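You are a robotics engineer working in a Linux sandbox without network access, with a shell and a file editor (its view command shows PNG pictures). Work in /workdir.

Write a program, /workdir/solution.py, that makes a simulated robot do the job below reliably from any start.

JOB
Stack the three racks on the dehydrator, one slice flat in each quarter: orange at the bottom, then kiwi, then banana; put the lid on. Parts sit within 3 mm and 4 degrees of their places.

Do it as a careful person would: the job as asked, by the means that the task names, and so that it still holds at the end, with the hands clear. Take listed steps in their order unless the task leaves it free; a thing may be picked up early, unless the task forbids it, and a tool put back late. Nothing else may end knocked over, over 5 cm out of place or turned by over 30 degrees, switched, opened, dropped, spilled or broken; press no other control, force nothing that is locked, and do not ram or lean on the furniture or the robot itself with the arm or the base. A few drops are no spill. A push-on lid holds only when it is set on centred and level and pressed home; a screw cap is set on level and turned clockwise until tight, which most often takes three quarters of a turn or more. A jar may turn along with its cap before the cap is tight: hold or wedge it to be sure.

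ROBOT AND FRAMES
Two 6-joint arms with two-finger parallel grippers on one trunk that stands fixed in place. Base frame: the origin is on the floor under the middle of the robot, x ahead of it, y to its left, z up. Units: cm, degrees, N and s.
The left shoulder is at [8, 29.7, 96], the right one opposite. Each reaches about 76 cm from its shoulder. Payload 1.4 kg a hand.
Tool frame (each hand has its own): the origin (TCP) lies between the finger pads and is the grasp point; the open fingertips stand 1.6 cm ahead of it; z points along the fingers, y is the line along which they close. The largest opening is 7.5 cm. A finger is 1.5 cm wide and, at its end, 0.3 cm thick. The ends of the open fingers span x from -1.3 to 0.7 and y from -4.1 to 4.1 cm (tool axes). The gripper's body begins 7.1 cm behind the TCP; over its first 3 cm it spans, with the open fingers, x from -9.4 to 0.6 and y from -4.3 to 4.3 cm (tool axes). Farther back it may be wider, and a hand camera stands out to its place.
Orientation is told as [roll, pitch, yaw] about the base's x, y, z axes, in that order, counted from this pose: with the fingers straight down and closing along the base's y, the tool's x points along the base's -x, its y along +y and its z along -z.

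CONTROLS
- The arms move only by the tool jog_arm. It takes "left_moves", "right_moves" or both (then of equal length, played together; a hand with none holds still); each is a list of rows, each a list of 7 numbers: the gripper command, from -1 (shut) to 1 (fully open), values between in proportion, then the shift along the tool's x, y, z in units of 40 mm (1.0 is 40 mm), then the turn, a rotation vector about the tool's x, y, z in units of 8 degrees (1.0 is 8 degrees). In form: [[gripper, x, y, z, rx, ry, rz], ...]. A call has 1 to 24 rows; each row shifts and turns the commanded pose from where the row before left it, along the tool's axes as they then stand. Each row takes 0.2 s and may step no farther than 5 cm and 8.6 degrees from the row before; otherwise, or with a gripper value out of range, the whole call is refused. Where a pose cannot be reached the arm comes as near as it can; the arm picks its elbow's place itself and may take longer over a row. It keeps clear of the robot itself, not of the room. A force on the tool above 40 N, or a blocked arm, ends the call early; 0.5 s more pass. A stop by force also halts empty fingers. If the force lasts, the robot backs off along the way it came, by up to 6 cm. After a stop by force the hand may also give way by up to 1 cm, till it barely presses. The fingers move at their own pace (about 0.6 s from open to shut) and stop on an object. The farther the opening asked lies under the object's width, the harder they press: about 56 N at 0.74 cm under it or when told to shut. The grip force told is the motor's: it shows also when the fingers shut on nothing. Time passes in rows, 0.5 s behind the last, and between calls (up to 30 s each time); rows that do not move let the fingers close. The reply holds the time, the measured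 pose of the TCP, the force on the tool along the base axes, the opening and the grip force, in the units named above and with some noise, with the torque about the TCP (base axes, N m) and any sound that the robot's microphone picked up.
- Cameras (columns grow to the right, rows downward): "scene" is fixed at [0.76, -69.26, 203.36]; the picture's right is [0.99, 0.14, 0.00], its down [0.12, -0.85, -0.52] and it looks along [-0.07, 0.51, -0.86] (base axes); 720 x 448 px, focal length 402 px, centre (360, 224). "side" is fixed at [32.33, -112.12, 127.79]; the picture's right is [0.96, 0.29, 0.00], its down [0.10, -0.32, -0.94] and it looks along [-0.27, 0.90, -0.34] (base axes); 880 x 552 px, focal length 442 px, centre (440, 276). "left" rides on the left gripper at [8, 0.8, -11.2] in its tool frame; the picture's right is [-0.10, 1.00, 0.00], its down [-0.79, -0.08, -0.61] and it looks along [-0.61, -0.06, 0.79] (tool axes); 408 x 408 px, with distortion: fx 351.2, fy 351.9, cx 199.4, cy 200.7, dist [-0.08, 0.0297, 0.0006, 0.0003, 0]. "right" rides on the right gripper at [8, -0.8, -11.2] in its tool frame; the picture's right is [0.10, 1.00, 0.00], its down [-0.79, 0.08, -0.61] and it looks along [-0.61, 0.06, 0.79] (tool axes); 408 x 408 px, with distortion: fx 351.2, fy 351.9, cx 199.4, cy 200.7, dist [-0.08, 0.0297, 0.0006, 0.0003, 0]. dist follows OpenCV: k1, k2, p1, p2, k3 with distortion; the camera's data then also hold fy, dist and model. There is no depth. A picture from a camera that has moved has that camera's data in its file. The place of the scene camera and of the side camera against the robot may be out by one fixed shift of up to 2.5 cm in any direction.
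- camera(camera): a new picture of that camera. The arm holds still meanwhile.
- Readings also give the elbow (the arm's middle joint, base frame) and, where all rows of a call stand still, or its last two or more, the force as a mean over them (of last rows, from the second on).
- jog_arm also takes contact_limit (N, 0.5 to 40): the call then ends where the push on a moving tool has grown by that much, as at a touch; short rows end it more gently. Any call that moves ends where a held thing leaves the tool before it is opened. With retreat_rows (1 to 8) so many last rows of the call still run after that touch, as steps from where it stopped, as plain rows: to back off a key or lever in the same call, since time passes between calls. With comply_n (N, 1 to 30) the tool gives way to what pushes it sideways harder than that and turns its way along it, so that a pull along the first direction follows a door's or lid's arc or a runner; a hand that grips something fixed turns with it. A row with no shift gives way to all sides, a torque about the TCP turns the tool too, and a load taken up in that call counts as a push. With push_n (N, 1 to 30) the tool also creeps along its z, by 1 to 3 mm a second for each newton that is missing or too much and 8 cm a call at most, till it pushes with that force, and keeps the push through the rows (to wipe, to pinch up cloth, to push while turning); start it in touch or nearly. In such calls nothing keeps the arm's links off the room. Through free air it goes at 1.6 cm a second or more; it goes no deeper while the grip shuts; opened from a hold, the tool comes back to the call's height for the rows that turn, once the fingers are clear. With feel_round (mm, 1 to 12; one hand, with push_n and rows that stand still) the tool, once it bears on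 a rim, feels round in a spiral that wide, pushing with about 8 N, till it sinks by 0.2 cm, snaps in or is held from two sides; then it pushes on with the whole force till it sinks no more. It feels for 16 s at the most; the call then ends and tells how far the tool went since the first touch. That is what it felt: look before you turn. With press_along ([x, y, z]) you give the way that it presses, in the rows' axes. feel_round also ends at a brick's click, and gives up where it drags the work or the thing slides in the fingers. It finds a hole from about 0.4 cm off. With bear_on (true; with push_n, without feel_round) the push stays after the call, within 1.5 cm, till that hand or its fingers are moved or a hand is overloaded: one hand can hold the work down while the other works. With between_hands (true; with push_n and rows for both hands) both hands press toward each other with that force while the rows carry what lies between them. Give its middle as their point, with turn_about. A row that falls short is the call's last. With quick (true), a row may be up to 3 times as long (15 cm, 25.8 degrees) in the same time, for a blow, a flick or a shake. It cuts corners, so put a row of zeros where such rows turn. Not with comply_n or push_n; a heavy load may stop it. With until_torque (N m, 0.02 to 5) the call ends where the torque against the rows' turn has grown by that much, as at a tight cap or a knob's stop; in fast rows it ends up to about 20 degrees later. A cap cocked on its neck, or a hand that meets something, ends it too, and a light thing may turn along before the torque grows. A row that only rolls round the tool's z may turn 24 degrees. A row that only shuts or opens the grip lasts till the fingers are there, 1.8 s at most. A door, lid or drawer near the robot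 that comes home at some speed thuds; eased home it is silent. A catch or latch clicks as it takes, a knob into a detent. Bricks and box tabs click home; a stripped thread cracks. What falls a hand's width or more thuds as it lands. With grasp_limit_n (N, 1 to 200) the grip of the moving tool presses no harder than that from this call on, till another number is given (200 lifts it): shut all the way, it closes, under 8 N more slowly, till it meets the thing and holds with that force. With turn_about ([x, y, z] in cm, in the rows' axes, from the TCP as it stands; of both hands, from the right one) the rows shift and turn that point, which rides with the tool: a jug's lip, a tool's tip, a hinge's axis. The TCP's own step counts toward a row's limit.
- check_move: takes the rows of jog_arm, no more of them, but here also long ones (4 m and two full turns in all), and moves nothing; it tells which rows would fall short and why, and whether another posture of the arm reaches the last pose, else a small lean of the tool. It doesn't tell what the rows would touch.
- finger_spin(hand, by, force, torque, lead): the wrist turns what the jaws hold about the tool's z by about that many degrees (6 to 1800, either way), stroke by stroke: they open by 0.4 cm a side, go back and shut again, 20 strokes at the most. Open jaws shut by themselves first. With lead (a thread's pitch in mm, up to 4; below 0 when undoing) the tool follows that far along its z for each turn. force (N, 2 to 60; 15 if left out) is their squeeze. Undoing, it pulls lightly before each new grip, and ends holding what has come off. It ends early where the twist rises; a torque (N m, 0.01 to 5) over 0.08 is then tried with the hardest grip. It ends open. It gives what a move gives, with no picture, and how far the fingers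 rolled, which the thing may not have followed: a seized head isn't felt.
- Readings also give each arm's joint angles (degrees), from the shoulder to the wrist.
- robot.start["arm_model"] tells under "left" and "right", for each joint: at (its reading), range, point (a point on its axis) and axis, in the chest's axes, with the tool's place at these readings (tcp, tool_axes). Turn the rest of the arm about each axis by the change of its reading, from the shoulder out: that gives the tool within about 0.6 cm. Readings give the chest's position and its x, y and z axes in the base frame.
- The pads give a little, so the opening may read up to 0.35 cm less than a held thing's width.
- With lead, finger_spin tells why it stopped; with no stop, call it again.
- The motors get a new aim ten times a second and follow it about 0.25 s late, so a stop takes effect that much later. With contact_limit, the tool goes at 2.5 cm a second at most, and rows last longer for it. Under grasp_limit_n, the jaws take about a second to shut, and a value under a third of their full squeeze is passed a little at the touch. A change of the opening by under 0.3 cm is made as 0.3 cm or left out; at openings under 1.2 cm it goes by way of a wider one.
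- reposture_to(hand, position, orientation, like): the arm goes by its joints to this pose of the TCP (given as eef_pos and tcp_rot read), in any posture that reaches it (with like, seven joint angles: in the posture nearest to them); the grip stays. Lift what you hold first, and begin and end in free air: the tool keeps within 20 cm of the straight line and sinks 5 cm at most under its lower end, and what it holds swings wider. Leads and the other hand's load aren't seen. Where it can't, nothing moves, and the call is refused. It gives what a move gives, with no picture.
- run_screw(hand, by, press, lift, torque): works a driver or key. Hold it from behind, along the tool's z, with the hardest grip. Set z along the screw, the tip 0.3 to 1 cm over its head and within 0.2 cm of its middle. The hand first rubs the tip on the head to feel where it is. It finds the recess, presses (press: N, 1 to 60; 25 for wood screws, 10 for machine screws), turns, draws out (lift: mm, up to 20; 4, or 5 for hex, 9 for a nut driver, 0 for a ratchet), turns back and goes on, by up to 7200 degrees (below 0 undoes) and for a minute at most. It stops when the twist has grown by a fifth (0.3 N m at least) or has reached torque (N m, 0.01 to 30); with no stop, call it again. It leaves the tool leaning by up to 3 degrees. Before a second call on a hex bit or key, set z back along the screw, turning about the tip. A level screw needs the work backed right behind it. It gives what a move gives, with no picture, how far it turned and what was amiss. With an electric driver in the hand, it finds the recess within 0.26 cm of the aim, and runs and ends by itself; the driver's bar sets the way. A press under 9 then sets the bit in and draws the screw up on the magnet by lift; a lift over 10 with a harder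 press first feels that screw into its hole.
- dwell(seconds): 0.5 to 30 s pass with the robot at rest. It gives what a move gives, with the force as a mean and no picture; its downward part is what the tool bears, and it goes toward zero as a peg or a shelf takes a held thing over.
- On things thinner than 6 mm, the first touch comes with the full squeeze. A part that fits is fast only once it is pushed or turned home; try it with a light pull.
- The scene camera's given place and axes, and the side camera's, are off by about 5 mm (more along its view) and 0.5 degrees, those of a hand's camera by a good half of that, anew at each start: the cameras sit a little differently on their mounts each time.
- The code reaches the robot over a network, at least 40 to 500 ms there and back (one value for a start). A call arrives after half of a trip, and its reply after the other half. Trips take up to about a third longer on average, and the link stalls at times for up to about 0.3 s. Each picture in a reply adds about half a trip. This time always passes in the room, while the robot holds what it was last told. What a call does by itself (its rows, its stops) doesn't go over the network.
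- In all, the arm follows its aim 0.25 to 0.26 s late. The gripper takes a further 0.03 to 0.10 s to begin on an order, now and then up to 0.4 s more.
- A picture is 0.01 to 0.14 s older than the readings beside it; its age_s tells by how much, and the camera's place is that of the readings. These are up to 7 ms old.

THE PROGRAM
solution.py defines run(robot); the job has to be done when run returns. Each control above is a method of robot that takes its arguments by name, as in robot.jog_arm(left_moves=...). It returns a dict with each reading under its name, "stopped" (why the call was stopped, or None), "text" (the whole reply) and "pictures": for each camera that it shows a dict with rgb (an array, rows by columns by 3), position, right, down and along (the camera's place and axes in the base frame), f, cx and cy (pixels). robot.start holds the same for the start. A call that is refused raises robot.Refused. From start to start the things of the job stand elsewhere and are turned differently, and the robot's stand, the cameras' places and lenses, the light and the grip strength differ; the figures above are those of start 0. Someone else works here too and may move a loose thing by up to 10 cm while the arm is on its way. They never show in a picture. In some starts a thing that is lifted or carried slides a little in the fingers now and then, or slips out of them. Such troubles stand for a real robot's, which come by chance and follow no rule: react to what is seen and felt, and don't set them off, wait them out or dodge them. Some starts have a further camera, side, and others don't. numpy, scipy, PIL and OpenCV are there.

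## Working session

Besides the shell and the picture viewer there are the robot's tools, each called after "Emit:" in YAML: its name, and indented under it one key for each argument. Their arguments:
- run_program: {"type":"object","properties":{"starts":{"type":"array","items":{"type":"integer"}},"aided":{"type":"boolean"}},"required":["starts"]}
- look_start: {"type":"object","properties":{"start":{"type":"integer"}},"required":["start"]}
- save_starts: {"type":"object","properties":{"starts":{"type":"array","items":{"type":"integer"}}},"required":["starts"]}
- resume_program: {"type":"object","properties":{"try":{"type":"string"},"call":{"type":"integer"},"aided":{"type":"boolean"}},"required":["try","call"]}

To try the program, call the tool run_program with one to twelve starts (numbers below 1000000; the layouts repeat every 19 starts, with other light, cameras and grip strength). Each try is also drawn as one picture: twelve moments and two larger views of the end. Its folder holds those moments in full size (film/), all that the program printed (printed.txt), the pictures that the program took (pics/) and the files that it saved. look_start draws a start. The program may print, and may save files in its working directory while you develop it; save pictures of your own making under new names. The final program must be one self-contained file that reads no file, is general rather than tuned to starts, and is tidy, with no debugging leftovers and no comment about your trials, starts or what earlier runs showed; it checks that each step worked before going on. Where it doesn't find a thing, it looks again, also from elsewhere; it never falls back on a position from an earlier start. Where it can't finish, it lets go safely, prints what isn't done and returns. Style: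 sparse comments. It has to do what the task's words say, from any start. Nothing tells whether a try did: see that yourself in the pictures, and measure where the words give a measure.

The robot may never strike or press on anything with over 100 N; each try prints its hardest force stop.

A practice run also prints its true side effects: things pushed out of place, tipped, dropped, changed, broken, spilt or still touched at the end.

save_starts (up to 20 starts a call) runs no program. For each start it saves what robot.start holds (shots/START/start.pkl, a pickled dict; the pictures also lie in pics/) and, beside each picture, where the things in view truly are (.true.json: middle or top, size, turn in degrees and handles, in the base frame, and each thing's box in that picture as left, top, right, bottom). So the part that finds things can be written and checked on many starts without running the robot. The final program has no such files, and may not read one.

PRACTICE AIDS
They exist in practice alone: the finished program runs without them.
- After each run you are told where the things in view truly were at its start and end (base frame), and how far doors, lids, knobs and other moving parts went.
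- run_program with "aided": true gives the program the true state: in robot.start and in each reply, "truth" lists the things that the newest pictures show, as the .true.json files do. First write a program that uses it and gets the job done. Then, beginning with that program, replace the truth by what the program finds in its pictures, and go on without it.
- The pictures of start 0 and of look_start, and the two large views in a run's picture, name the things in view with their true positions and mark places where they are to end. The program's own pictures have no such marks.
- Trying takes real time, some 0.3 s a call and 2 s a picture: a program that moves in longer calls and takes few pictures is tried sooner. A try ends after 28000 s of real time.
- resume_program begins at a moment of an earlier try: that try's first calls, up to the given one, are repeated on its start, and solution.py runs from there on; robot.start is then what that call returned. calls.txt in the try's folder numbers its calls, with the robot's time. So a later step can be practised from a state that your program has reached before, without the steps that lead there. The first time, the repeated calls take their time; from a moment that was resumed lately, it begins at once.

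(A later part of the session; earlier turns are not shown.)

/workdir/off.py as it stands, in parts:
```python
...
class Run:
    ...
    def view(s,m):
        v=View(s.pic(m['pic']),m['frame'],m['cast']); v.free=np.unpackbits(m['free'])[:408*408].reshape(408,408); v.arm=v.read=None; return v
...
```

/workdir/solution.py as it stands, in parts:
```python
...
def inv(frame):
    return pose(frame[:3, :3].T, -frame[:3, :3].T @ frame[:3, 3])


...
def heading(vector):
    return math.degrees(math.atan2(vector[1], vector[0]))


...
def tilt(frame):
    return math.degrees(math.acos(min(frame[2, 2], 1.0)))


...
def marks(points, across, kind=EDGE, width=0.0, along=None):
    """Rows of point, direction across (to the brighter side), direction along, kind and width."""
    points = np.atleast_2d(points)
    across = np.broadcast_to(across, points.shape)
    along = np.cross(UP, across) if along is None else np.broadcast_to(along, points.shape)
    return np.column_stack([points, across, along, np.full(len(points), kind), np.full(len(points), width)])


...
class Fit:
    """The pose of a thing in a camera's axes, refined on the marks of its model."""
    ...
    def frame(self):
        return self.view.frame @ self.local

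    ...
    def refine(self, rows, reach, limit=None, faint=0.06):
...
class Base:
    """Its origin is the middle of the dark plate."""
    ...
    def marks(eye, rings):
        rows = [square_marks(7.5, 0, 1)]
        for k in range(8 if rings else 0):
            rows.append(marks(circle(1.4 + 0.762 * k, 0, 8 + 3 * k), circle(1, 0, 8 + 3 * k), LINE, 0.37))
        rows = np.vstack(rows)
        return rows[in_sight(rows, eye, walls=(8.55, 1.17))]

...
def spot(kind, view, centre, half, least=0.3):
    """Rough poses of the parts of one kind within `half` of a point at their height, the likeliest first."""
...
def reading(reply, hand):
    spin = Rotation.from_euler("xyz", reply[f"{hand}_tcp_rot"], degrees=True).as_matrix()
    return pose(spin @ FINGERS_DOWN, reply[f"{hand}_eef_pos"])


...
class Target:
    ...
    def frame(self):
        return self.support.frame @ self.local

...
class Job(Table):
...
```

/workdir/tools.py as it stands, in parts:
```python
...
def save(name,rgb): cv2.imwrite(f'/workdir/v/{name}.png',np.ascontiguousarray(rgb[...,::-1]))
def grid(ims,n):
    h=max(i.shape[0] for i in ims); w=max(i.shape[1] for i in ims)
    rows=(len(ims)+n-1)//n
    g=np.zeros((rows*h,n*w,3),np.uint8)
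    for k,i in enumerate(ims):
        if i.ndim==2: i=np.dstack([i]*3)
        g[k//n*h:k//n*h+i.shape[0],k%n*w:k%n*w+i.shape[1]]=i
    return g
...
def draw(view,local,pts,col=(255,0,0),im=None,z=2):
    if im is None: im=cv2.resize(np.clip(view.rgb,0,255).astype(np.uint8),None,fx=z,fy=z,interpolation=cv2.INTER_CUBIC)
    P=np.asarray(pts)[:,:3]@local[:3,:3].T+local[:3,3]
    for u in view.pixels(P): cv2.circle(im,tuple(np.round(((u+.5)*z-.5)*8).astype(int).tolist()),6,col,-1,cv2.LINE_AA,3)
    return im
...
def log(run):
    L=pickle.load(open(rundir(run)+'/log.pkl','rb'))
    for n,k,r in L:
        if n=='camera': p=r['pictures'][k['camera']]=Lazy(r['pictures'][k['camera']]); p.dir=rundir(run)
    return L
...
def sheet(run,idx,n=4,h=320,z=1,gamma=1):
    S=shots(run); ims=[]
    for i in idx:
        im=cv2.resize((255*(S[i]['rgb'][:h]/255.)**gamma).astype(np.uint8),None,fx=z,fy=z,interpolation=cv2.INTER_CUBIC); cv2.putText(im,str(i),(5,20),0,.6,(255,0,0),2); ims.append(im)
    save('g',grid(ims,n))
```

```bash
cd /workdir && cat src/dbg.py src/exp8.py src/exp_common.py tools.py ck.py ed.py build.sh; ls runs
```

```text
import pickle, traceback
LOG, MEAS, THINGS = [], [], []
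CLOCK = [0.0, 0, 0]
np.set_printoptions(precision=2, suppress=True, linewidth=200)

def note(*a):
    out = []
    for x in a:
        if isinstance(x, np.ndarray) and x.shape == (6,): x = np.concatenate([x[:3] * 10, np.degrees(x[3:])]).round(1)
        out.append('%.2f' % x if isinstance(x, (float, np.floating)) else str(x))
    open('notes.txt', 'a').write('[%d %.0f p%d] ' % (CLOCK[1], CLOCK[0], CLOCK[2] - 1) + ' '.join(out) + '\n')

class Spy:
    def __init__(self, robot):
        self.r = robot; self.start = robot.start; self.Refused = robot.Refused; LOG.append(('start', {}, robot.start))
    def __getattr__(self, name):
        def call(**kw):
            r = getattr(self.r, name)(**kw); CLOCK[1] += 1; CLOCK[0] = r.get('time', CLOCK[0]); kept = r
            if name == 'camera':
                p = r['pictures'][kw['camera']]; cv2.imwrite('p%d.png' % CLOCK[2], np.asarray(p['rgb'])[..., ::-1])
                kept = {**r, 'pictures': {kw['camera']: {**p, 'rgb': 'p%d.png' % CLOCK[2]}}}
            LOG.append((name, kw, kept))
            if r.get('stopped') and 'as much as was asked' not in r['stopped']: note('STOP', r['stopped'])
            sound = [l for l in r.get('text', '').split('\n') if 'sound' in l or 'hear' in l or 'microphone' in l]
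            if sound: note('SOUND', *sound)
            if name == 'camera': CLOCK[2] += 1
            return r
        return call

def dump():
    pickle.dump(LOG, open('log.pkl', 'wb')); pickle.dump(MEAS, open('meas.pkl', 'wb'))

def truth_near(frame, kind):
    name = 'base' if kind is Base else 'lid' if kind is Lid else kind.name
    ts = [t for t in LOG[-1][2].get('truth', []) if name in t['name']]
    return min(ts, key=lambda t: np.linalg.norm(np.array(t['centre']) - frame[:3, 3]), default=None)

def told_near(frame, kind):
    t = truth_near(frame, kind)
    return t and (t['centre'], t['yaw'], t['tilt'], t['foot_top_z'])

def check(frame, kind):
    t = truth_near(frame, kind)
    return t and 'err%s t%d' % (((frame[:3, 3] - [*t['centre'][:2], (t['foot_top_z'][0] + t['foot_top_z'][1] - t['size'][2]) / 2 + kind.origin]) * 10).round(), t['tilt'])

def true_offset(frame, kind):
    t, r = truth_near(frame, kind), truth_near(frame, Rack)
    return t and r and ((turn(-r['yaw']) @ (np.array(t['centre']) - r['centre']))[:2], t['tilt'], round(t['foot_top_z'][0] - r['foot_top_z'][0], 1))

def spy_measure(owner, kind_of):
    inner = owner.__dict__['measure']; inner = getattr(inner, '__func__', inner)
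    def measure(self, view, guess, *a, **k):
        fit = inner(self, view, guess, *a, **k)
        MEAS.append(dict(kind=self.name, pic=CLOCK[2] - 1, frame=view.frame, guess=guess, free=np.packbits(view.free), cast=getattr(view, 'arm').cast, kw=k, sig=float(view.gray[:9, :9].sum()),
                         fit=fit and (fit.frame, fit.share, fit.count, getattr(fit, 'lead', None))))
        return fit
    owner.measure = measure if owner is Fruit else classmethod(measure)
for _k in (Rack, Lid, Fruit): spy_measure(_k, None)

import io
NAMES = dict(Base=Base, Rack=Rack, Lid=Lid, Tray=Tray, Place=Place, Arm=Arm, Calibration=Calibration, Kinematics=Kinematics, Job=Job, ORANGE=ORANGE, KIWI=KIWI, BANANA=BANANA)
class Saver(pickle.Pickler):
    def persistent_id(self, o):
        if isinstance(o, Spy): return 'robot'
        return next((k for k, v in NAMES.items() if v is o), None)
class Loader(pickle.Unpickler):
    def persistent_load(self, k): return NAMES[k]
def checkpoint(job):
    shots, job.shots = job.shots, {a: [] for a in job.arms}
    Saver(open('ck%d.pkl' % CLOCK[1], 'wb')).dump(job); job.shots = shots; note('ck')
_persist = Job.persist
def persist(self, step, *a, **k):
    def both(): checkpoint(self); return step()
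    return _persist(self, both, *a, **k)
Job.persist = persist
RESUME, EXP = None, None

def run(robot):
    robot = NAMES['robot'] = Spy(robot)
    try:
        job = Loader(open(RESUME, 'rb')).load() if RESUME else Job(robot)
        try:
            if EXP: EXP(job)
            elif RESUME:
                CLOCK[1] = int(RESUME.split('ck')[-1][:-4]); job.tolerance = 0.3
                for level, fruit in enumerate(FRUITS, 1):
                    if len(job.stack) == level: job.persist(lambda: job.add(Rack), 10)
                    if len(job.stack) == level + 1: job.persist(lambda: job.fill(fruit), 20)
                job.persist(lambda: job.add(Lid), 10)
            else: job.do()
            note('DONE')
        except Trouble as t:
            note('GAVE UP', t); print('gave up', t)
        for arm in job.arms: job.park(arm)
    except Exception:
        note(traceback.format_exc()); print(traceback.format_exc()[-300:])
    finally:
        dump()

def EXP(job):
    job.survey(); checkpoint(job)
    part = job.all(Lid)[0]; arm = job.nearer_arm(part.centre)
    note("lid", part.centre, part.yaw, [apart(a.kin.foot, part.centre) for a in job.arms])
    F = lambda: arm.reply.get(f"{arm.hand}_mean force")
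    for lean, claw, press, sign in ((56, 0.0, 1.2, 1), (48, 3.0, 1.2, -1), (40, 3.0, 1.2, 1), (56, 3.0, 2.5, -1)):
      try:
        yaw = heading(part.centre - arm.kin.foot); way = -turn(yaw)[:, 0]
        hook = grasp_pose(part.centre + 5.5 * way, yaw, lean)
        if arm.margin(hook) < 0.2: hook = grasp_pose(part.centre + 7 * way, yaw, lean)
        if arm.margin(hook) < 0.2 or job.room().clearance(arm, hook, claw) < 0: note('skip', lean, arm.margin(hook), job.room().clearance(arm, hook, claw)); continue
        job.approach(arm, part, shifted(backed(hook, 3), 3.5 * UP), claw)
        job.reach(arm, shifted(hook, 0.6 * UP), 0.25)
        low = shifted(hook, -press * UP + 0.7 * press * way)
        arm.move(low, step=0.3, rest=3)
        note("pressed", lean, claw, press, arm.tool[:3, 3] - hook[:3, 3], F())
        side = np.cross(UP, way) * sign
        for k in (1, 2):
            arm.move(shifted(low, 2 * k * side), step=0.4, rest=3)
            note("drag", arm.tool[:3, 3] - hook[:3, 3], F())
        arm.move(shifted(backed(arm.tool, 3), 4 * UP), rest=1)
        before = part.centre.copy(); job.calibration.release(part); part.sighting = None
        job.glimpse(part, arm.look()) or job.revisit(part, arm)
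        note("lid moved", part.centre - before, part.yaw)
      except Trouble as t: note('TROUBLE', t)
    def g(o, rows=2, **k):
        arm.opening = o
        s = arm.send([arm.aim] * rows, **k)
        return '%.2f/%.1f%s' % (arm.gap, arm.reply[arm.hand + '_grasp_force'], '!' if s else '')
    for k, part in enumerate(sorted(job.all(BANANA), key=lambda p: -p.centre[1])):
        arm = job.nearer_arm(part.centre); fruit = BANANA
        m = Planner(job).merits(arm, part, part) - abs(LEANS - 12)[:, None] / 30
        i, j = np.unravel_index(m.argmax(), m.shape); yaw, lean = YAWS[j], LEANS[i]
        try: job.approach(arm, part, backed(grasp_on(fruit, part.frame, yaw, lean), 6), fruit.width + 1.1)
        except Trouble as t: note('TROUBLE', t); continue
        goal = grasp_on(fruit, part.likely, yaw, lean)
        job.reach(arm, backed(goal, 1.8), 0.2); job.reach(arm, goal, 0.12, step=0.6)
        start = (3.66, 3.74, 3.82, 3.9)[k]
        out = []
        for n in range(14):
            t = CLOCK[0]; a = g(start, 1); b = g(0, 1, grasp_limit_n=1.0); c = g(0, 3)
            out.append((a, b, c))
        note('BAN', k, arm.hand, start, out)
        arm.move(shifted(goal, 3 * UP), step=0.8); arm.shoot()
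        note('up', g(0), told_near(part.frame, fruit))
        arm.move(shifted(goal, 0.1 * UP), step=0.8, rest=1)
        g(fruit.width + 0.6)
        arm.move(backed(goal, 4)); arm.shoot()

import pickle
LOG = []; VERBOSE = False

def reading(reply, hand):
    r = np.radians(reply[f"{hand}_tcp_rot"])
    return pose(Rotation.from_euler("xyz", r).as_matrix() @ FINGERS_DOWN, reply[f"{hand}_eef_pos"])

def euler(frame):
    return Rotation.from_matrix(frame[:3, :3] @ FINGERS_DOWN).as_euler("xyz", degrees=True).tolist()

class XArm:
    def __init__(self, robot, hand):
        self.robot, self.hand = robot, hand
        s = robot.start
        self.kin = Kinematics(s["arm_model"][hand], pose(np.array(s["chest axes"]).T, s["chest position"]))
        self.cmd = reading(s, hand); self.now = self.cmd.copy(); self.grip = 1.0; self.last = s
    def note(self, r, what):
        self.last = r
        self.now = reading(r, self.hand)
        d = self.now[:3,3]-self.cmd[:3,3]
        a = np.degrees(rotvec(self.now[:3,:3] @ self.cmd[:3,:3].T))
        if r["stopped"] or VERBOSE: print(self.hand[0], what, 't', r['time'], 'cmd', self.cmd[:3,3].round(2), 'off', d.round(2), a.round(1), 'F', r[f'{self.hand}_ft_force'], 'gap', r[f'{self.hand}_finger_gap'], r[f'{self.hand}_grasp_force'], r['stopped'], list(r.get('pictures') or []))
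        LOG.append(dict(what=what, hand=self.hand, cmd=self.cmd.copy(), reply=r))
    def move(self, goal, step=3.0, spin=6.0, rest=0, **kw):
        d, a = distance(self.cmd, goal)
        n = max(1, math.ceil(d/step), math.ceil(a/spin))
        path = [between(self.cmd, goal, (i+1)/n) for i in range(n)] + [goal]*rest
        while path:
            part, path = path[:24], path[24:]
            rows = []
            for p in part:
                rel = inv(self.cmd) @ p
                rows.append([self.grip, *(rel[:3,3]/4), *(np.degrees(rotvec(rel[:3,:3]))/8)])
                self.cmd = p
            r = self.robot.jog_arm(**{f"{self.hand}_moves": [[float(x) for x in row] for row in rows]}, **kw)
            self.note(r, 'move')
            if r['stopped']: break
        return r
    def repose(self, goal):
        r = self.robot.reposture_to(hand=self.hand, position=goal[:3,3].tolist(), orientation=euler(goal))
        self.cmd = goal; self.note(r, 'repose'); return r
    def pic(self, cam=None):
        r = self.robot.camera(camera=cam or self.hand)
        LOG.append(dict(what='pic', hand=self.hand, cam=cam or self.hand, cmd=self.cmd.copy(), now=self.now.copy(), last=self.last, reply=r)); return r
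def dump():
    pickle.dump(LOG, open('log.pkl','wb'))
import pickle, json, numpy as np, cv2, glob, os
def load(s): return pickle.load(open(f'/workdir/shots/{s}/start.pkl','rb'))
def truth(s):
    out=[]
    for f in glob.glob(f'/workdir/shots/{s}/pics/*.true.json'):
        for t in json.load(open(f))['things']:
            if not any(t['name']==o['name'] and t.get('centre')==o.get('centre') for o in out): out.append(t)
    return out
def save(name,rgb): cv2.imwrite(f'/workdir/v/{name}.png',np.ascontiguousarray(rgb[...,::-1]))
def grid(ims,n):
    h=max(i.shape[0] for i in ims); w=max(i.shape[1] for i in ims)
    rows=(len(ims)+n-1)//n
    g=np.zeros((rows*h,n*w,3),np.uint8)
    for k,i in enumerate(ims):
        if i.ndim==2: i=np.dstack([i]*3)
        g[k//n*h:k//n*h+i.shape[0],k%n*w:k%n*w+i.shape[1]]=i
    return g
import sys; sys.path.insert(0,'/workdir/src')
np.set_printoptions(precision=2,suppress=True,linewidth=180)
def pics(run,cam=None):
    L=pickle.load(open(glob.glob(f'/workdir/runs/{run:03d}_*')[0]+'/log.pkl','rb'))
    return [l for l in L if l['what']=='pic' and (cam is None or l['cam']==cam)]
def KD(p):
    return np.array([[p['f'],0,p['cx']],[0,p.get('fy',p['f']),p['cy']],[0,0,1.]]), np.array(p.get('dist',np.zeros(5)),float)
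def campose(p):
    from kin import pose, Rotation
    return pose(Rotation.from_matrix(np.array([p['right'],p['down'],p['along']]).T).as_matrix(),p['position'])
def rectify(p,T,half,res,z=0):
    K,D=KD(p); g=np.arange(-half,half,res)+res/2
    X,Y=np.meshgrid(g,g); P=np.stack([X,Y,np.full_like(X,z)],-1).reshape(-1,3)@T[:3,:3].T+T[:3,3]
    uv=cv2.projectPoints(P,np.zeros(3),np.zeros(3),K,D)[0].reshape(len(g),len(g),2).astype(np.float32)
    return cv2.remap(p['rgb'],uv[...,0],uv[...,1],cv2.INTER_CUBIC)
def lib(*names):
    g={}
    exec(compile(''.join(open(f'/workdir/src/{n}.py').read() for n in names),'lib','exec'),g)
    return g
def draw(view,local,pts,col=(255,0,0),im=None,z=2):
    if im is None: im=cv2.resize(np.clip(view.rgb,0,255).astype(np.uint8),None,fx=z,fy=z,interpolation=cv2.INTER_CUBIC)
    P=np.asarray(pts)[:,:3]@local[:3,:3].T+local[:3,3]
    for u in view.pixels(P): cv2.circle(im,tuple(np.round(((u+.5)*z-.5)*8).astype(int).tolist()),6,col,-1,cv2.LINE_AA,3)
    return im
def rundir(run): return glob.glob(f'/workdir/runs/{run:03d}_*' if isinstance(run,int) else '/workdir/runs/%03d_start%d'%run)[0]
class Lazy(dict):
    def __getitem__(s,k):
        v=dict.__getitem__(s,k)
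        return np.ascontiguousarray(cv2.imread(s.dir+'/'+v)[...,::-1]) if k=='rgb' and isinstance(v,str) else v
def log(run):
    L=pickle.load(open(rundir(run)+'/log.pkl','rb'))
    for n,k,r in L:
        if n=='camera': p=r['pictures'][k['camera']]=Lazy(r['pictures'][k['camera']]); p.dir=rundir(run)
    return L
def shots(run): return [r['pictures'][k['camera']] for n,k,r in log(run) if n=='camera']
def sheet(run,idx,n=4,h=320,z=1,gamma=1):
    S=shots(run); ims=[]
    for i in idx:
        im=cv2.resize((255*(S[i]['rgb'][:h]/255.)**gamma).astype(np.uint8),None,fx=z,fy=z,interpolation=cv2.INTER_CUBIC); cv2.putText(im,str(i),(5,20),0,.6,(255,0,0),2); ims.append(im)
    save('g',grid(ims,n))
import os,sys,pickle
sys.path.insert(0,'/workdir')
import solution as S
from solution import *
S.note=lambda *a: None
def load_ck(path):
    S.NAMES['robot']=None
    return S.Loader(open(path,'rb')).load()
def sub(f,a,b,n=1):
    f=f if '/' in f else 'src/'+f
    s=open(f).read(); assert s.count(a)>=1,(f,a); open(f,'w').write(s.replace(a,b) if n==0 else s.replace(a,b,n))
#!/bin/bash
cd /workdir/src; cat $(for n in "$@"; do echo $n.py; done) > ../solution.py; python -m py_compile ../solution.py && wc -l ../solution.py
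002_start14
003_start1
004_start1
005_start14
006_start1
007_start12
007_start2
008_start11
008_start2
009_start2
010_start0
010_start1
010_start10
010_start15
010_start18
010_start3
010_start6
010_start7
011_start1
011_start18
012_start18
013_start18
014_start15
014_start18
014_start3
014_start6
```

```bash
cd /workdir && cat runs/014_start6/notes.txt | cut -c1-220 | head -50; python -c "
from tools import *
sheet((14,6),[0,1,2,3,15,16,17,18,19,20],n=5,h=408)"
```

```text
[0 0 p-1] mount left 0.71 [ 0.15 -0.1   0.01]
[0 0 p-1] mount right 0.83 [ 0.05 -0.09  0.29]
[3 5 p0] base left 0.36 70 [-6.2  6.2  5.  -0.9 -5.3 -0.5]
[5 7 p1] base left 0.92 168 [ 1.6  0.8  4.8 -0.9 -0.3 -0.3]
[7 11 p2] base left 0.45 89 [-9.7  7.3 11.4 -0.7  0.3  0.4]
[9 14 p3] base left
[11 16 p4] base left 0.97 176 [-53.5  -7.2  -6.    0.6   0.3   0.3]
[11 16 p4] moved dehydrator [-53.5  -7.2  -6.    0.6   0.3   0.3]
[11 16 p4] mount left 0.89 [ 0.15 -0.09  0.03]
[31 39 p14] found rack 0.67 0.99 643 [71.5  46.42 76.11] 0.30
[31 39 p14] found rack 0.50 1.00 430 [44.45 63.34 75.39] 0.75
[31 39 p14] found rack 0.42 1.00 403 [45.17 40.58 75.2 ] 0.59
[35 53 p15] base right
[37 56 p16] base right 0.36 67 [-10.7 -10.    1.4   2.3   1.7   1.1]
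[39 60 p17] base right 0.36 67 [-29.7 -10.2  11.2   0.3  -0.3   0.1]
[39 60 p17] moved dehydrator [-29.7 -10.2  11.2   0.3  -0.3   0.1]
[41 62 p18] base right
[43 64 p19] base right 0.39 76 [  9.4 -23.1  17.7   0.1   0.1   0. ]
[43 64 p19] moved dehydrator [  9.4 -23.1  17.7   0.1   0.1   0. ]
[45 67 p20] base right
[45 67 p20] mount right 0.90 [ 0.06 -0.11  0.26]
[57 81 p26] found lid 0.70 1.00 83 [ 77.08 -17.31  75.85] 0.38
[57 81 p26] tray [48.17 -9.4  75.92] 3.50 (17.22285270690918, 34.10451126098633)
[57 81 p26] ck
[57 81 p26] lid [ 76.68 -16.7   77.37] 14.71 [84.7139376729622, 71.90496899622642]
[57 81 p26] skip 56 6.35 -0.99
[59 115 p27] TROUBLE the lid lies elsewhere
[63 121 p28] pressed 40 3.00 1.20 [-0.04  0.09 -0.24] [-1.32, 0.2, 8.6]
[64 123 p28] drag [ 0.3  -1.16 -0.13] [-2.6, 1.49, 4.74]
[65 126 p28] drag [ 0.88 -3.11 -0.07] [-3.22, 1.33, 4.51]
[67 127 p29] lid moved [ 0.96 -1.57 -0.08] 17.77
[67 127 p29] skip 56 4.21 -1.62
[69 131 p30] forget banana [43.82 -4.25 76.65]
[69 131 p30] forget banana [44.53 -0.58 76.65]
[69 131 p30] unseen banana
[71 133 p31] forget kiwi [50.85 -7.45 76.45]
[71 133 p31] forget banana [44.68 -7.58 76.65]
[71 133 p31] TROUBLE the banana is gone from its place
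[73 135 p32] unseen banana
[75 137 p33] forget kiwi [ 49.95 -11.77  76.45]
[75 137 p33] forget kiwi [50.47 -0.42 76.45]
[75 137 p33] TROUBLE the banana is gone from its place
[77 139 p34] unseen banana
[79 141 p35] TROUBLE the banana is gone from its place
[81 143 p36] forget banana [ 44.57 -21.84  76.65]
[81 143 p36] forget banana [ 44.78 -14.31  76.65]
[81 143 p36] unseen banana
[83 145 p37] TROUBLE the banana is gone from its place
[85 147 p38] unseen banana
[87 149 p39] TROUBLE the banana is gone from its place
```

View /workdir/v/g.png

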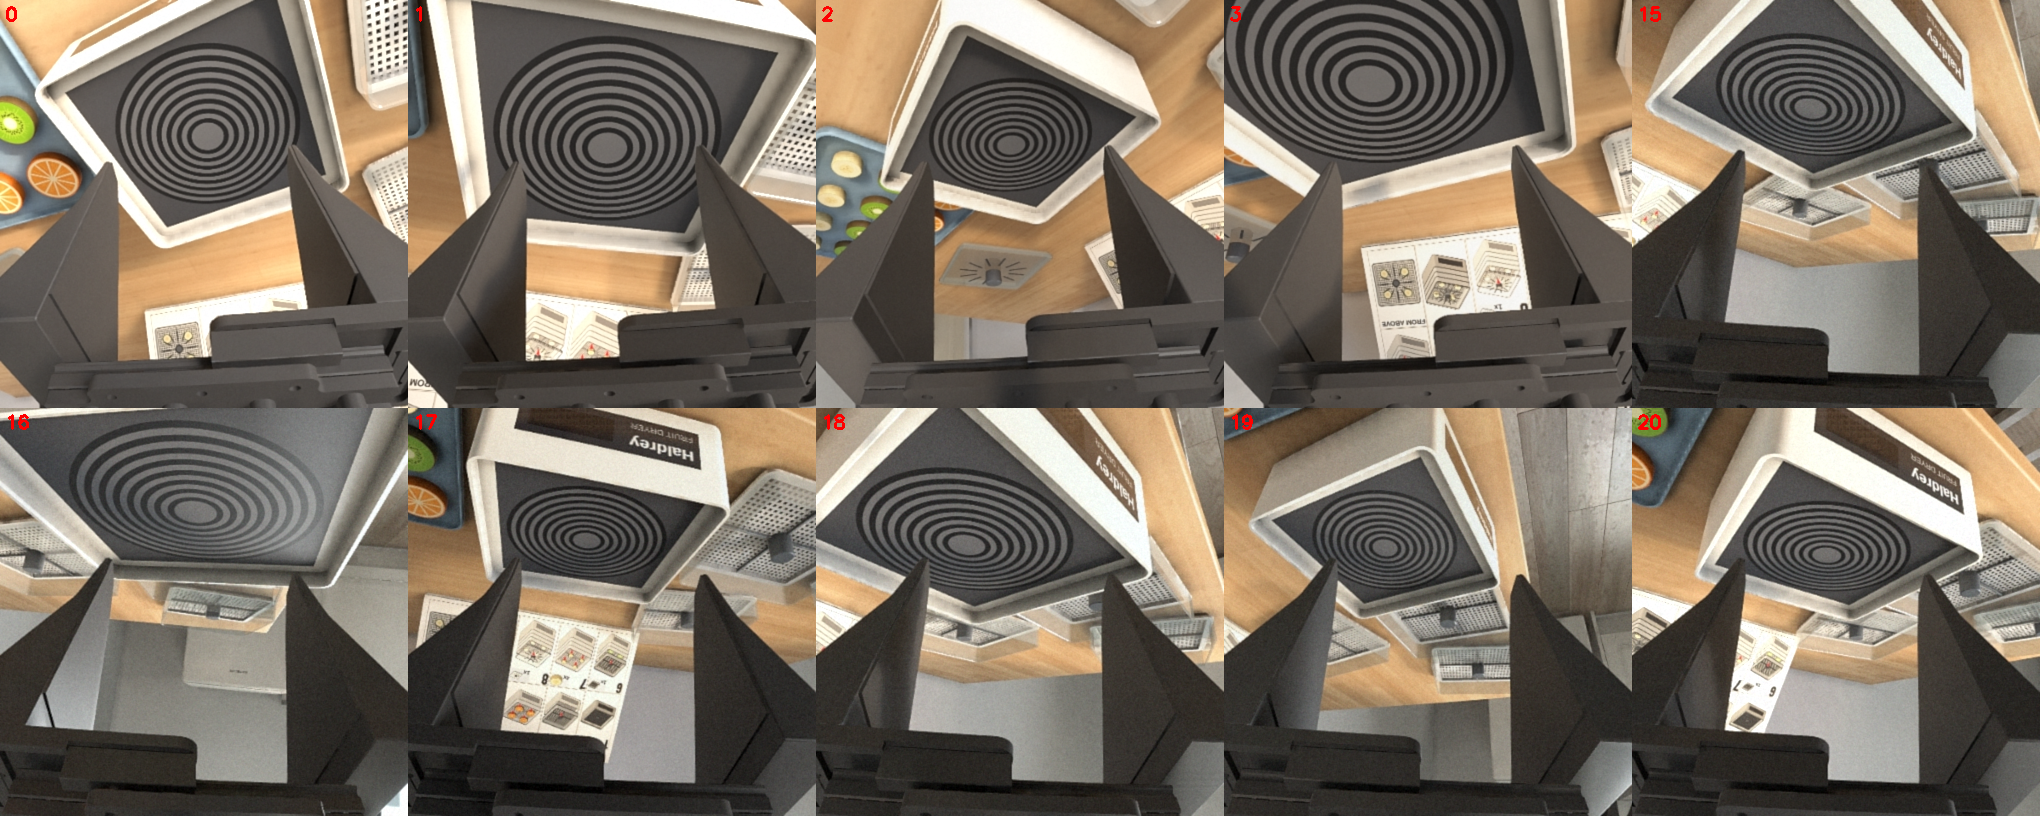

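```bash
cd /workdir && cat off.py; cat > e1.py <<'E'
from tools import *
from ck import *
import solution as S
L=log((14,6))
class R: pass
r=R(); r.start=L[0][2]
job=Job(r)
last={h:L[0][2] for h in('left','right')}
shots_=[]
for n,k,rep in L[1:]:
    if n=='jog_arm':
        h='left' if 'left_moves' in k else 'right'; last[h]=rep
    else:
        h=k['camera']; shots_.append((h,rep['pictures'][h],reading(last[h],h),last[h][h+'_finger_gap'],rep.get('truth')))
ims=[]
for i in [0,2,3,15,16,17,18,19]:
    h,p,read,gap,tr=shots_[i]
    arm=job.left if h=='left' else job.right
    v=arm.view(p,read,gap)
    t=[t for t in tr if 'base' in t['name']][0]
    c=np.array([*t['centre'][:2],t['foot_top_z'][0]+7.33])
    sp=spot(Base,v,c,11)
    g=sp[0][1]
    print(i,t['centre'],t['yaw'],t['foot_top_z'],[(round(s,2),f[:3,3],heading(f[:3,0])) for s,f in sp[:2]])
    fit=Fit(v,inv(v.frame)@g,3,6)
    im=draw(v,fit.local,Base.marks(fit.eye,False),(0,0,255),z=1.2)
    for reach in (40,25,12,5,2.5):
        fit.refine(Base.marks(fit.eye,False),reach,faint=.3); print('  ',reach,fit.share,fit.count,fit.frame[:3,3],tilt(fit.frame))
    for reach in (2,1.5):
        fit.refine(Base.marks(fit.eye,True),reach,limit=.3); print('  ',reach,fit.share,fit.count,fit.frame[:3,3],tilt(fit.frame))
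    ims.append(draw(v,fit.local,Base.marks(fit.eye,True),(255,0,0),im=im,z=1.2)[:340])
save('g',grid(ims,4))
E
python e1.py
```

```text
from tools import *
def note(*a): pass
G=lib('kin','see','models','parts','find','arm','room','table','plan','job'); G['note']=note; globals().update(G)
KINDS={k.name:k for k in (Rack,Lid,*FRUITS)}
class Run:
    def __init__(s,run):
        s.log=log(run); s.meas=pickle.load(open(rundir(run)+'/meas.pkl','rb'))
        s.calls=[i for i,l in enumerate(s.log) if l[0]=='camera']
    def pic(s,i): n,k,r=s.log[s.calls[i]]; return r['pictures'][k['camera']]
    def truth(s,i):
        r=s.log[s.calls[i]][2]
        return r.get('truth') or s.log[s.calls[i]-1][2].get('truth',[])
    def last(s,i): return [l for l in s.log[:s.calls[i]] if l[0]!='camera'][-1][2]
    def view(s,m):
        v=View(s.pic(m['pic']),m['frame'],m['cast']); v.free=np.unpackbits(m['free'])[:408*408].reshape(408,408); v.arm=v.read=None; return v
    def of(s,pic,kind): return [m for m in s.meas if m['pic']==pic and m['kind']==kind and abs(m['sig']-(s.pic(pic)['rgb'][:9,:9]/m['cast']).mean(2).sum())<.5]
def tframe(t,kind): return pose(turn(t['yaw']),[*t['centre'][:2],(sum(t['foot_top_z'])-t['size'][2])/2+kind.origin])
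def true_in_room(R,pic,name):
    """true frames of slices in the room frame of this picture, by way of the rack fit"""
    m=[m for m in R.of(pic,'rack') if m['fit']]
    if not m: return None,[]
    m=m[-1]; F=m['fit'][0]; T=R.truth(pic); racks=[t for t in T if 'rack' in t['name'] and t['centre'][2]>80]
    if not racks: return None,[]
    r=tframe(max(racks,key=lambda t:t['centre'][2]),Rack); d=heading(F[:3,0])-heading(r[:3,0]); r=r@pose(turn(d-wrap(d,90)))
    return R.view(m),[F@inv(r)@tframe(t,KINDS[name]) for t in T if name in t['name'] and t['centre'][2]>r[2,3]]
0 [53.6, 19.1, 78.2] -82.0 [74.0, 82.5] [(np.float32(0.74), array([52.98, 18.73, 81.33]), 5.0)]
   40 0.42857142857142855 21 [52.28 18.63 81.58] 1.9334970823833406
   25 0.5106382978723404 24 [52.3  18.57 81.53] 2.2435192333341982
   12 0.5531914893617021 26 [52.3  18.57 81.49] 2.618435531185542
   5 0.7659574468085106 36 [52.33 18.59 81.37] 4.726183658811117
   2.5 0.7391304347826086 34 [52.33 18.6  81.42] 4.7784784090899945
   2 0.36649214659685864 70 [52.34 18.59 81.45] 4.474204930511896
   1.5 0.3697916666666667 71 [52.34 18.59 81.47] 4.337306630132105
2 [53.6, 19.1, 78.2] -82.0 [74.0, 82.5] [(np.float32(0.65), array([52.98, 18.48, 81.33]), 5.0)]
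   40 0.9230769230769231 48 [51.95 19.52 82.49] 1.7276840140751055
   25 0.9038461538461539 47 [51.93 19.58 82.56] 1.7801284976672058
   12 0.9230769230769231 48 [51.93 19.59 82.57] 1.7930369424661274
   5 0.9230769230769231 48 [51.93 19.59 82.57] 1.7960320787501096
   2.5 0.9230769230769231 48 [51.92 19.6  82.58] 1.7494123641536543
   2 0.4472361809045226 89 [51.91 19.61 82.6 ] 1.7549160744327
   1.5 0.4472361809045226 89 [51.91 19.61 82.61] 1.7457465146674422
3 [48.2, 17.5, 78.2] -82.0 [74.0, 82.5] [(np.float32(0.56), array([47.33, 17.38, 81.33]), 10.0)]
   40 0.7407407407407407 20 [47.2  17.38 81.34] 0.9257940868541855
   25 1.0 28 [47.78 17.5  81.09] 1.6179457883243409
   12 1.0 28 [47.9  17.5  81.06] 2.0292522449009294
   5 1.0 28 [47.95 17.51 81.05] 2.250772533099127
   2.5 1.0 28 [47.96 17.51 81.05] 2.2884922646609884
   2 0.6711409395973155 100 [47.95 17.51 81.07] 2.3318045045982116
   1.5 0.7718120805369127 115 [47.97 17.51 81.08] 2.4406065143553417
15 [48.2, 17.5, 78.2] -82.0 [74.0, 82.5] [(np.float32(0.84), array([47.58, 17.88, 81.33]), 5.0)]
   40 0.6346153846153846 33 [46.19 16.72 83.15] 6.161057524530037
   25 0.6078431372549019 31 [46.16 16.78 83.2 ] 6.9875937488973285
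   12 0.6274509803921569 32 [46.09 16.71 83.28] 6.969871147846336
   5 0.6470588235294118 33 [46.06 16.68 83.31] 6.960792567575132
   2.5 0.6078431372549019 31 [46.03 16.64 83.35] 6.944341670342649
   2 0.32160804020100503 64 [46.   16.61 83.38] 6.909905509567009
   1.5 0.3316582914572864 66 [46.   16.6  83.38] 6.885677440344454
16 [48.2, 17.5, 78.2] -82.0 [74.0, 82.5] [(np.float32(0.57), array([47.83, 19.12, 81.33]), 5.0)]
   40 0.6904761904761905 29 [47.45 21.49 81.87] 3.7681139760778057
   25 0.7428571428571429 26 [47.32 21.7  81.88] 3.36220137770693
   12 0.8333333333333334 30 [47.26 22.06 81.86] 2.912135855948322
   5 0.8333333333333334 30 [47.25 22.1  81.86] 2.858432095848485
   2.5 0.8333333333333334 30 [47.26 22.11 81.87] 2.8498873593278247
   2 0.32608695652173914 60 [47.26 22.11 81.87] 2.8721126518153
   1.5 0.33152173913043476 61 [47.27 22.1  81.87] 2.905390254167397
17 [48.2, 17.5, 78.2] -82.0 [74.0, 82.5] [(np.float32(0.76), array([47.33, 17.62, 81.33]), 5.0)]
   40 0.8205128205128205 32 [44.01 17.57 83.15] 2.2910945639382576
   25 0.8461538461538461 33 [43.79 17.5  83.25] 2.489615076011059
   12 0.8461538461538461 33 [43.67 17.48 83.29] 2.2825870063290523
   5 0.8461538461538461 33 [43.65 17.48 83.3 ] 2.25130579910368
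   2.5 0.8461538461538461 33 [43.64 17.48 83.3 ] 2.2226324380898665
   2 0.35294117647058826 66 [43.6  17.48 83.3 ] 2.144701899144862
   1.5 0.3582887700534759 67 [43.59 17.48 83.3 ] 2.1023546990836417
18 [48.2, 17.5, 78.2] -82.0 [74.0, 82.5] [(np.float32(0.8), array([47.58, 17.88, 81.33]), 5.0)]
   40 0.7142857142857143 35 [47.42 17.36 81.56] 1.8611148796950077
   25 0.8571428571428571 42 [47.49 17.41 81.49] 1.554167575601728
   12 0.9795918367346939 48 [47.5  17.41 81.48] 1.5350099058015336
   5 0.9591836734693877 47 [47.51 17.43 81.47] 1.5845930079354342
   2.5 0.9387755102040817 46 [47.52 17.44 81.45] 1.6641803237806274
   2 0.5368421052631579 102 [47.49 17.38 81.54] 1.207944620842856
   1.5 0.5421052631578948 103 [47.49 17.38 81.54] 1.159337333402574
19 [48.2, 17.5, 78.2] -82.0 [74.0, 82.5] [(np.float32(0.77), array([47.58, 18.12, 81.33]), 5.0)]
   40 0.6538461538461539 34 [46.37 16.5  83.6 ] 6.890316303175835
   25 0.7358490566037735 39 [46.36 16.54 83.62] 7.4618434320378775
   12 0.8461538461538461 44 [46.38 16.54 83.64] 7.503108076022517
   5 0.8301886792452831 44 [46.38 16.51 83.67] 7.466798966177954
   2.5 0.8113207547169812 43 [46.36 16.46 83.72] 7.338988469354449
   2 0.37755102040816324 74 [46.35 16.45 83.74] 7.359885288754115
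   1.5 0.37244897959183676 73 [46.35 16.43 83.75] 7.342908225240856
```

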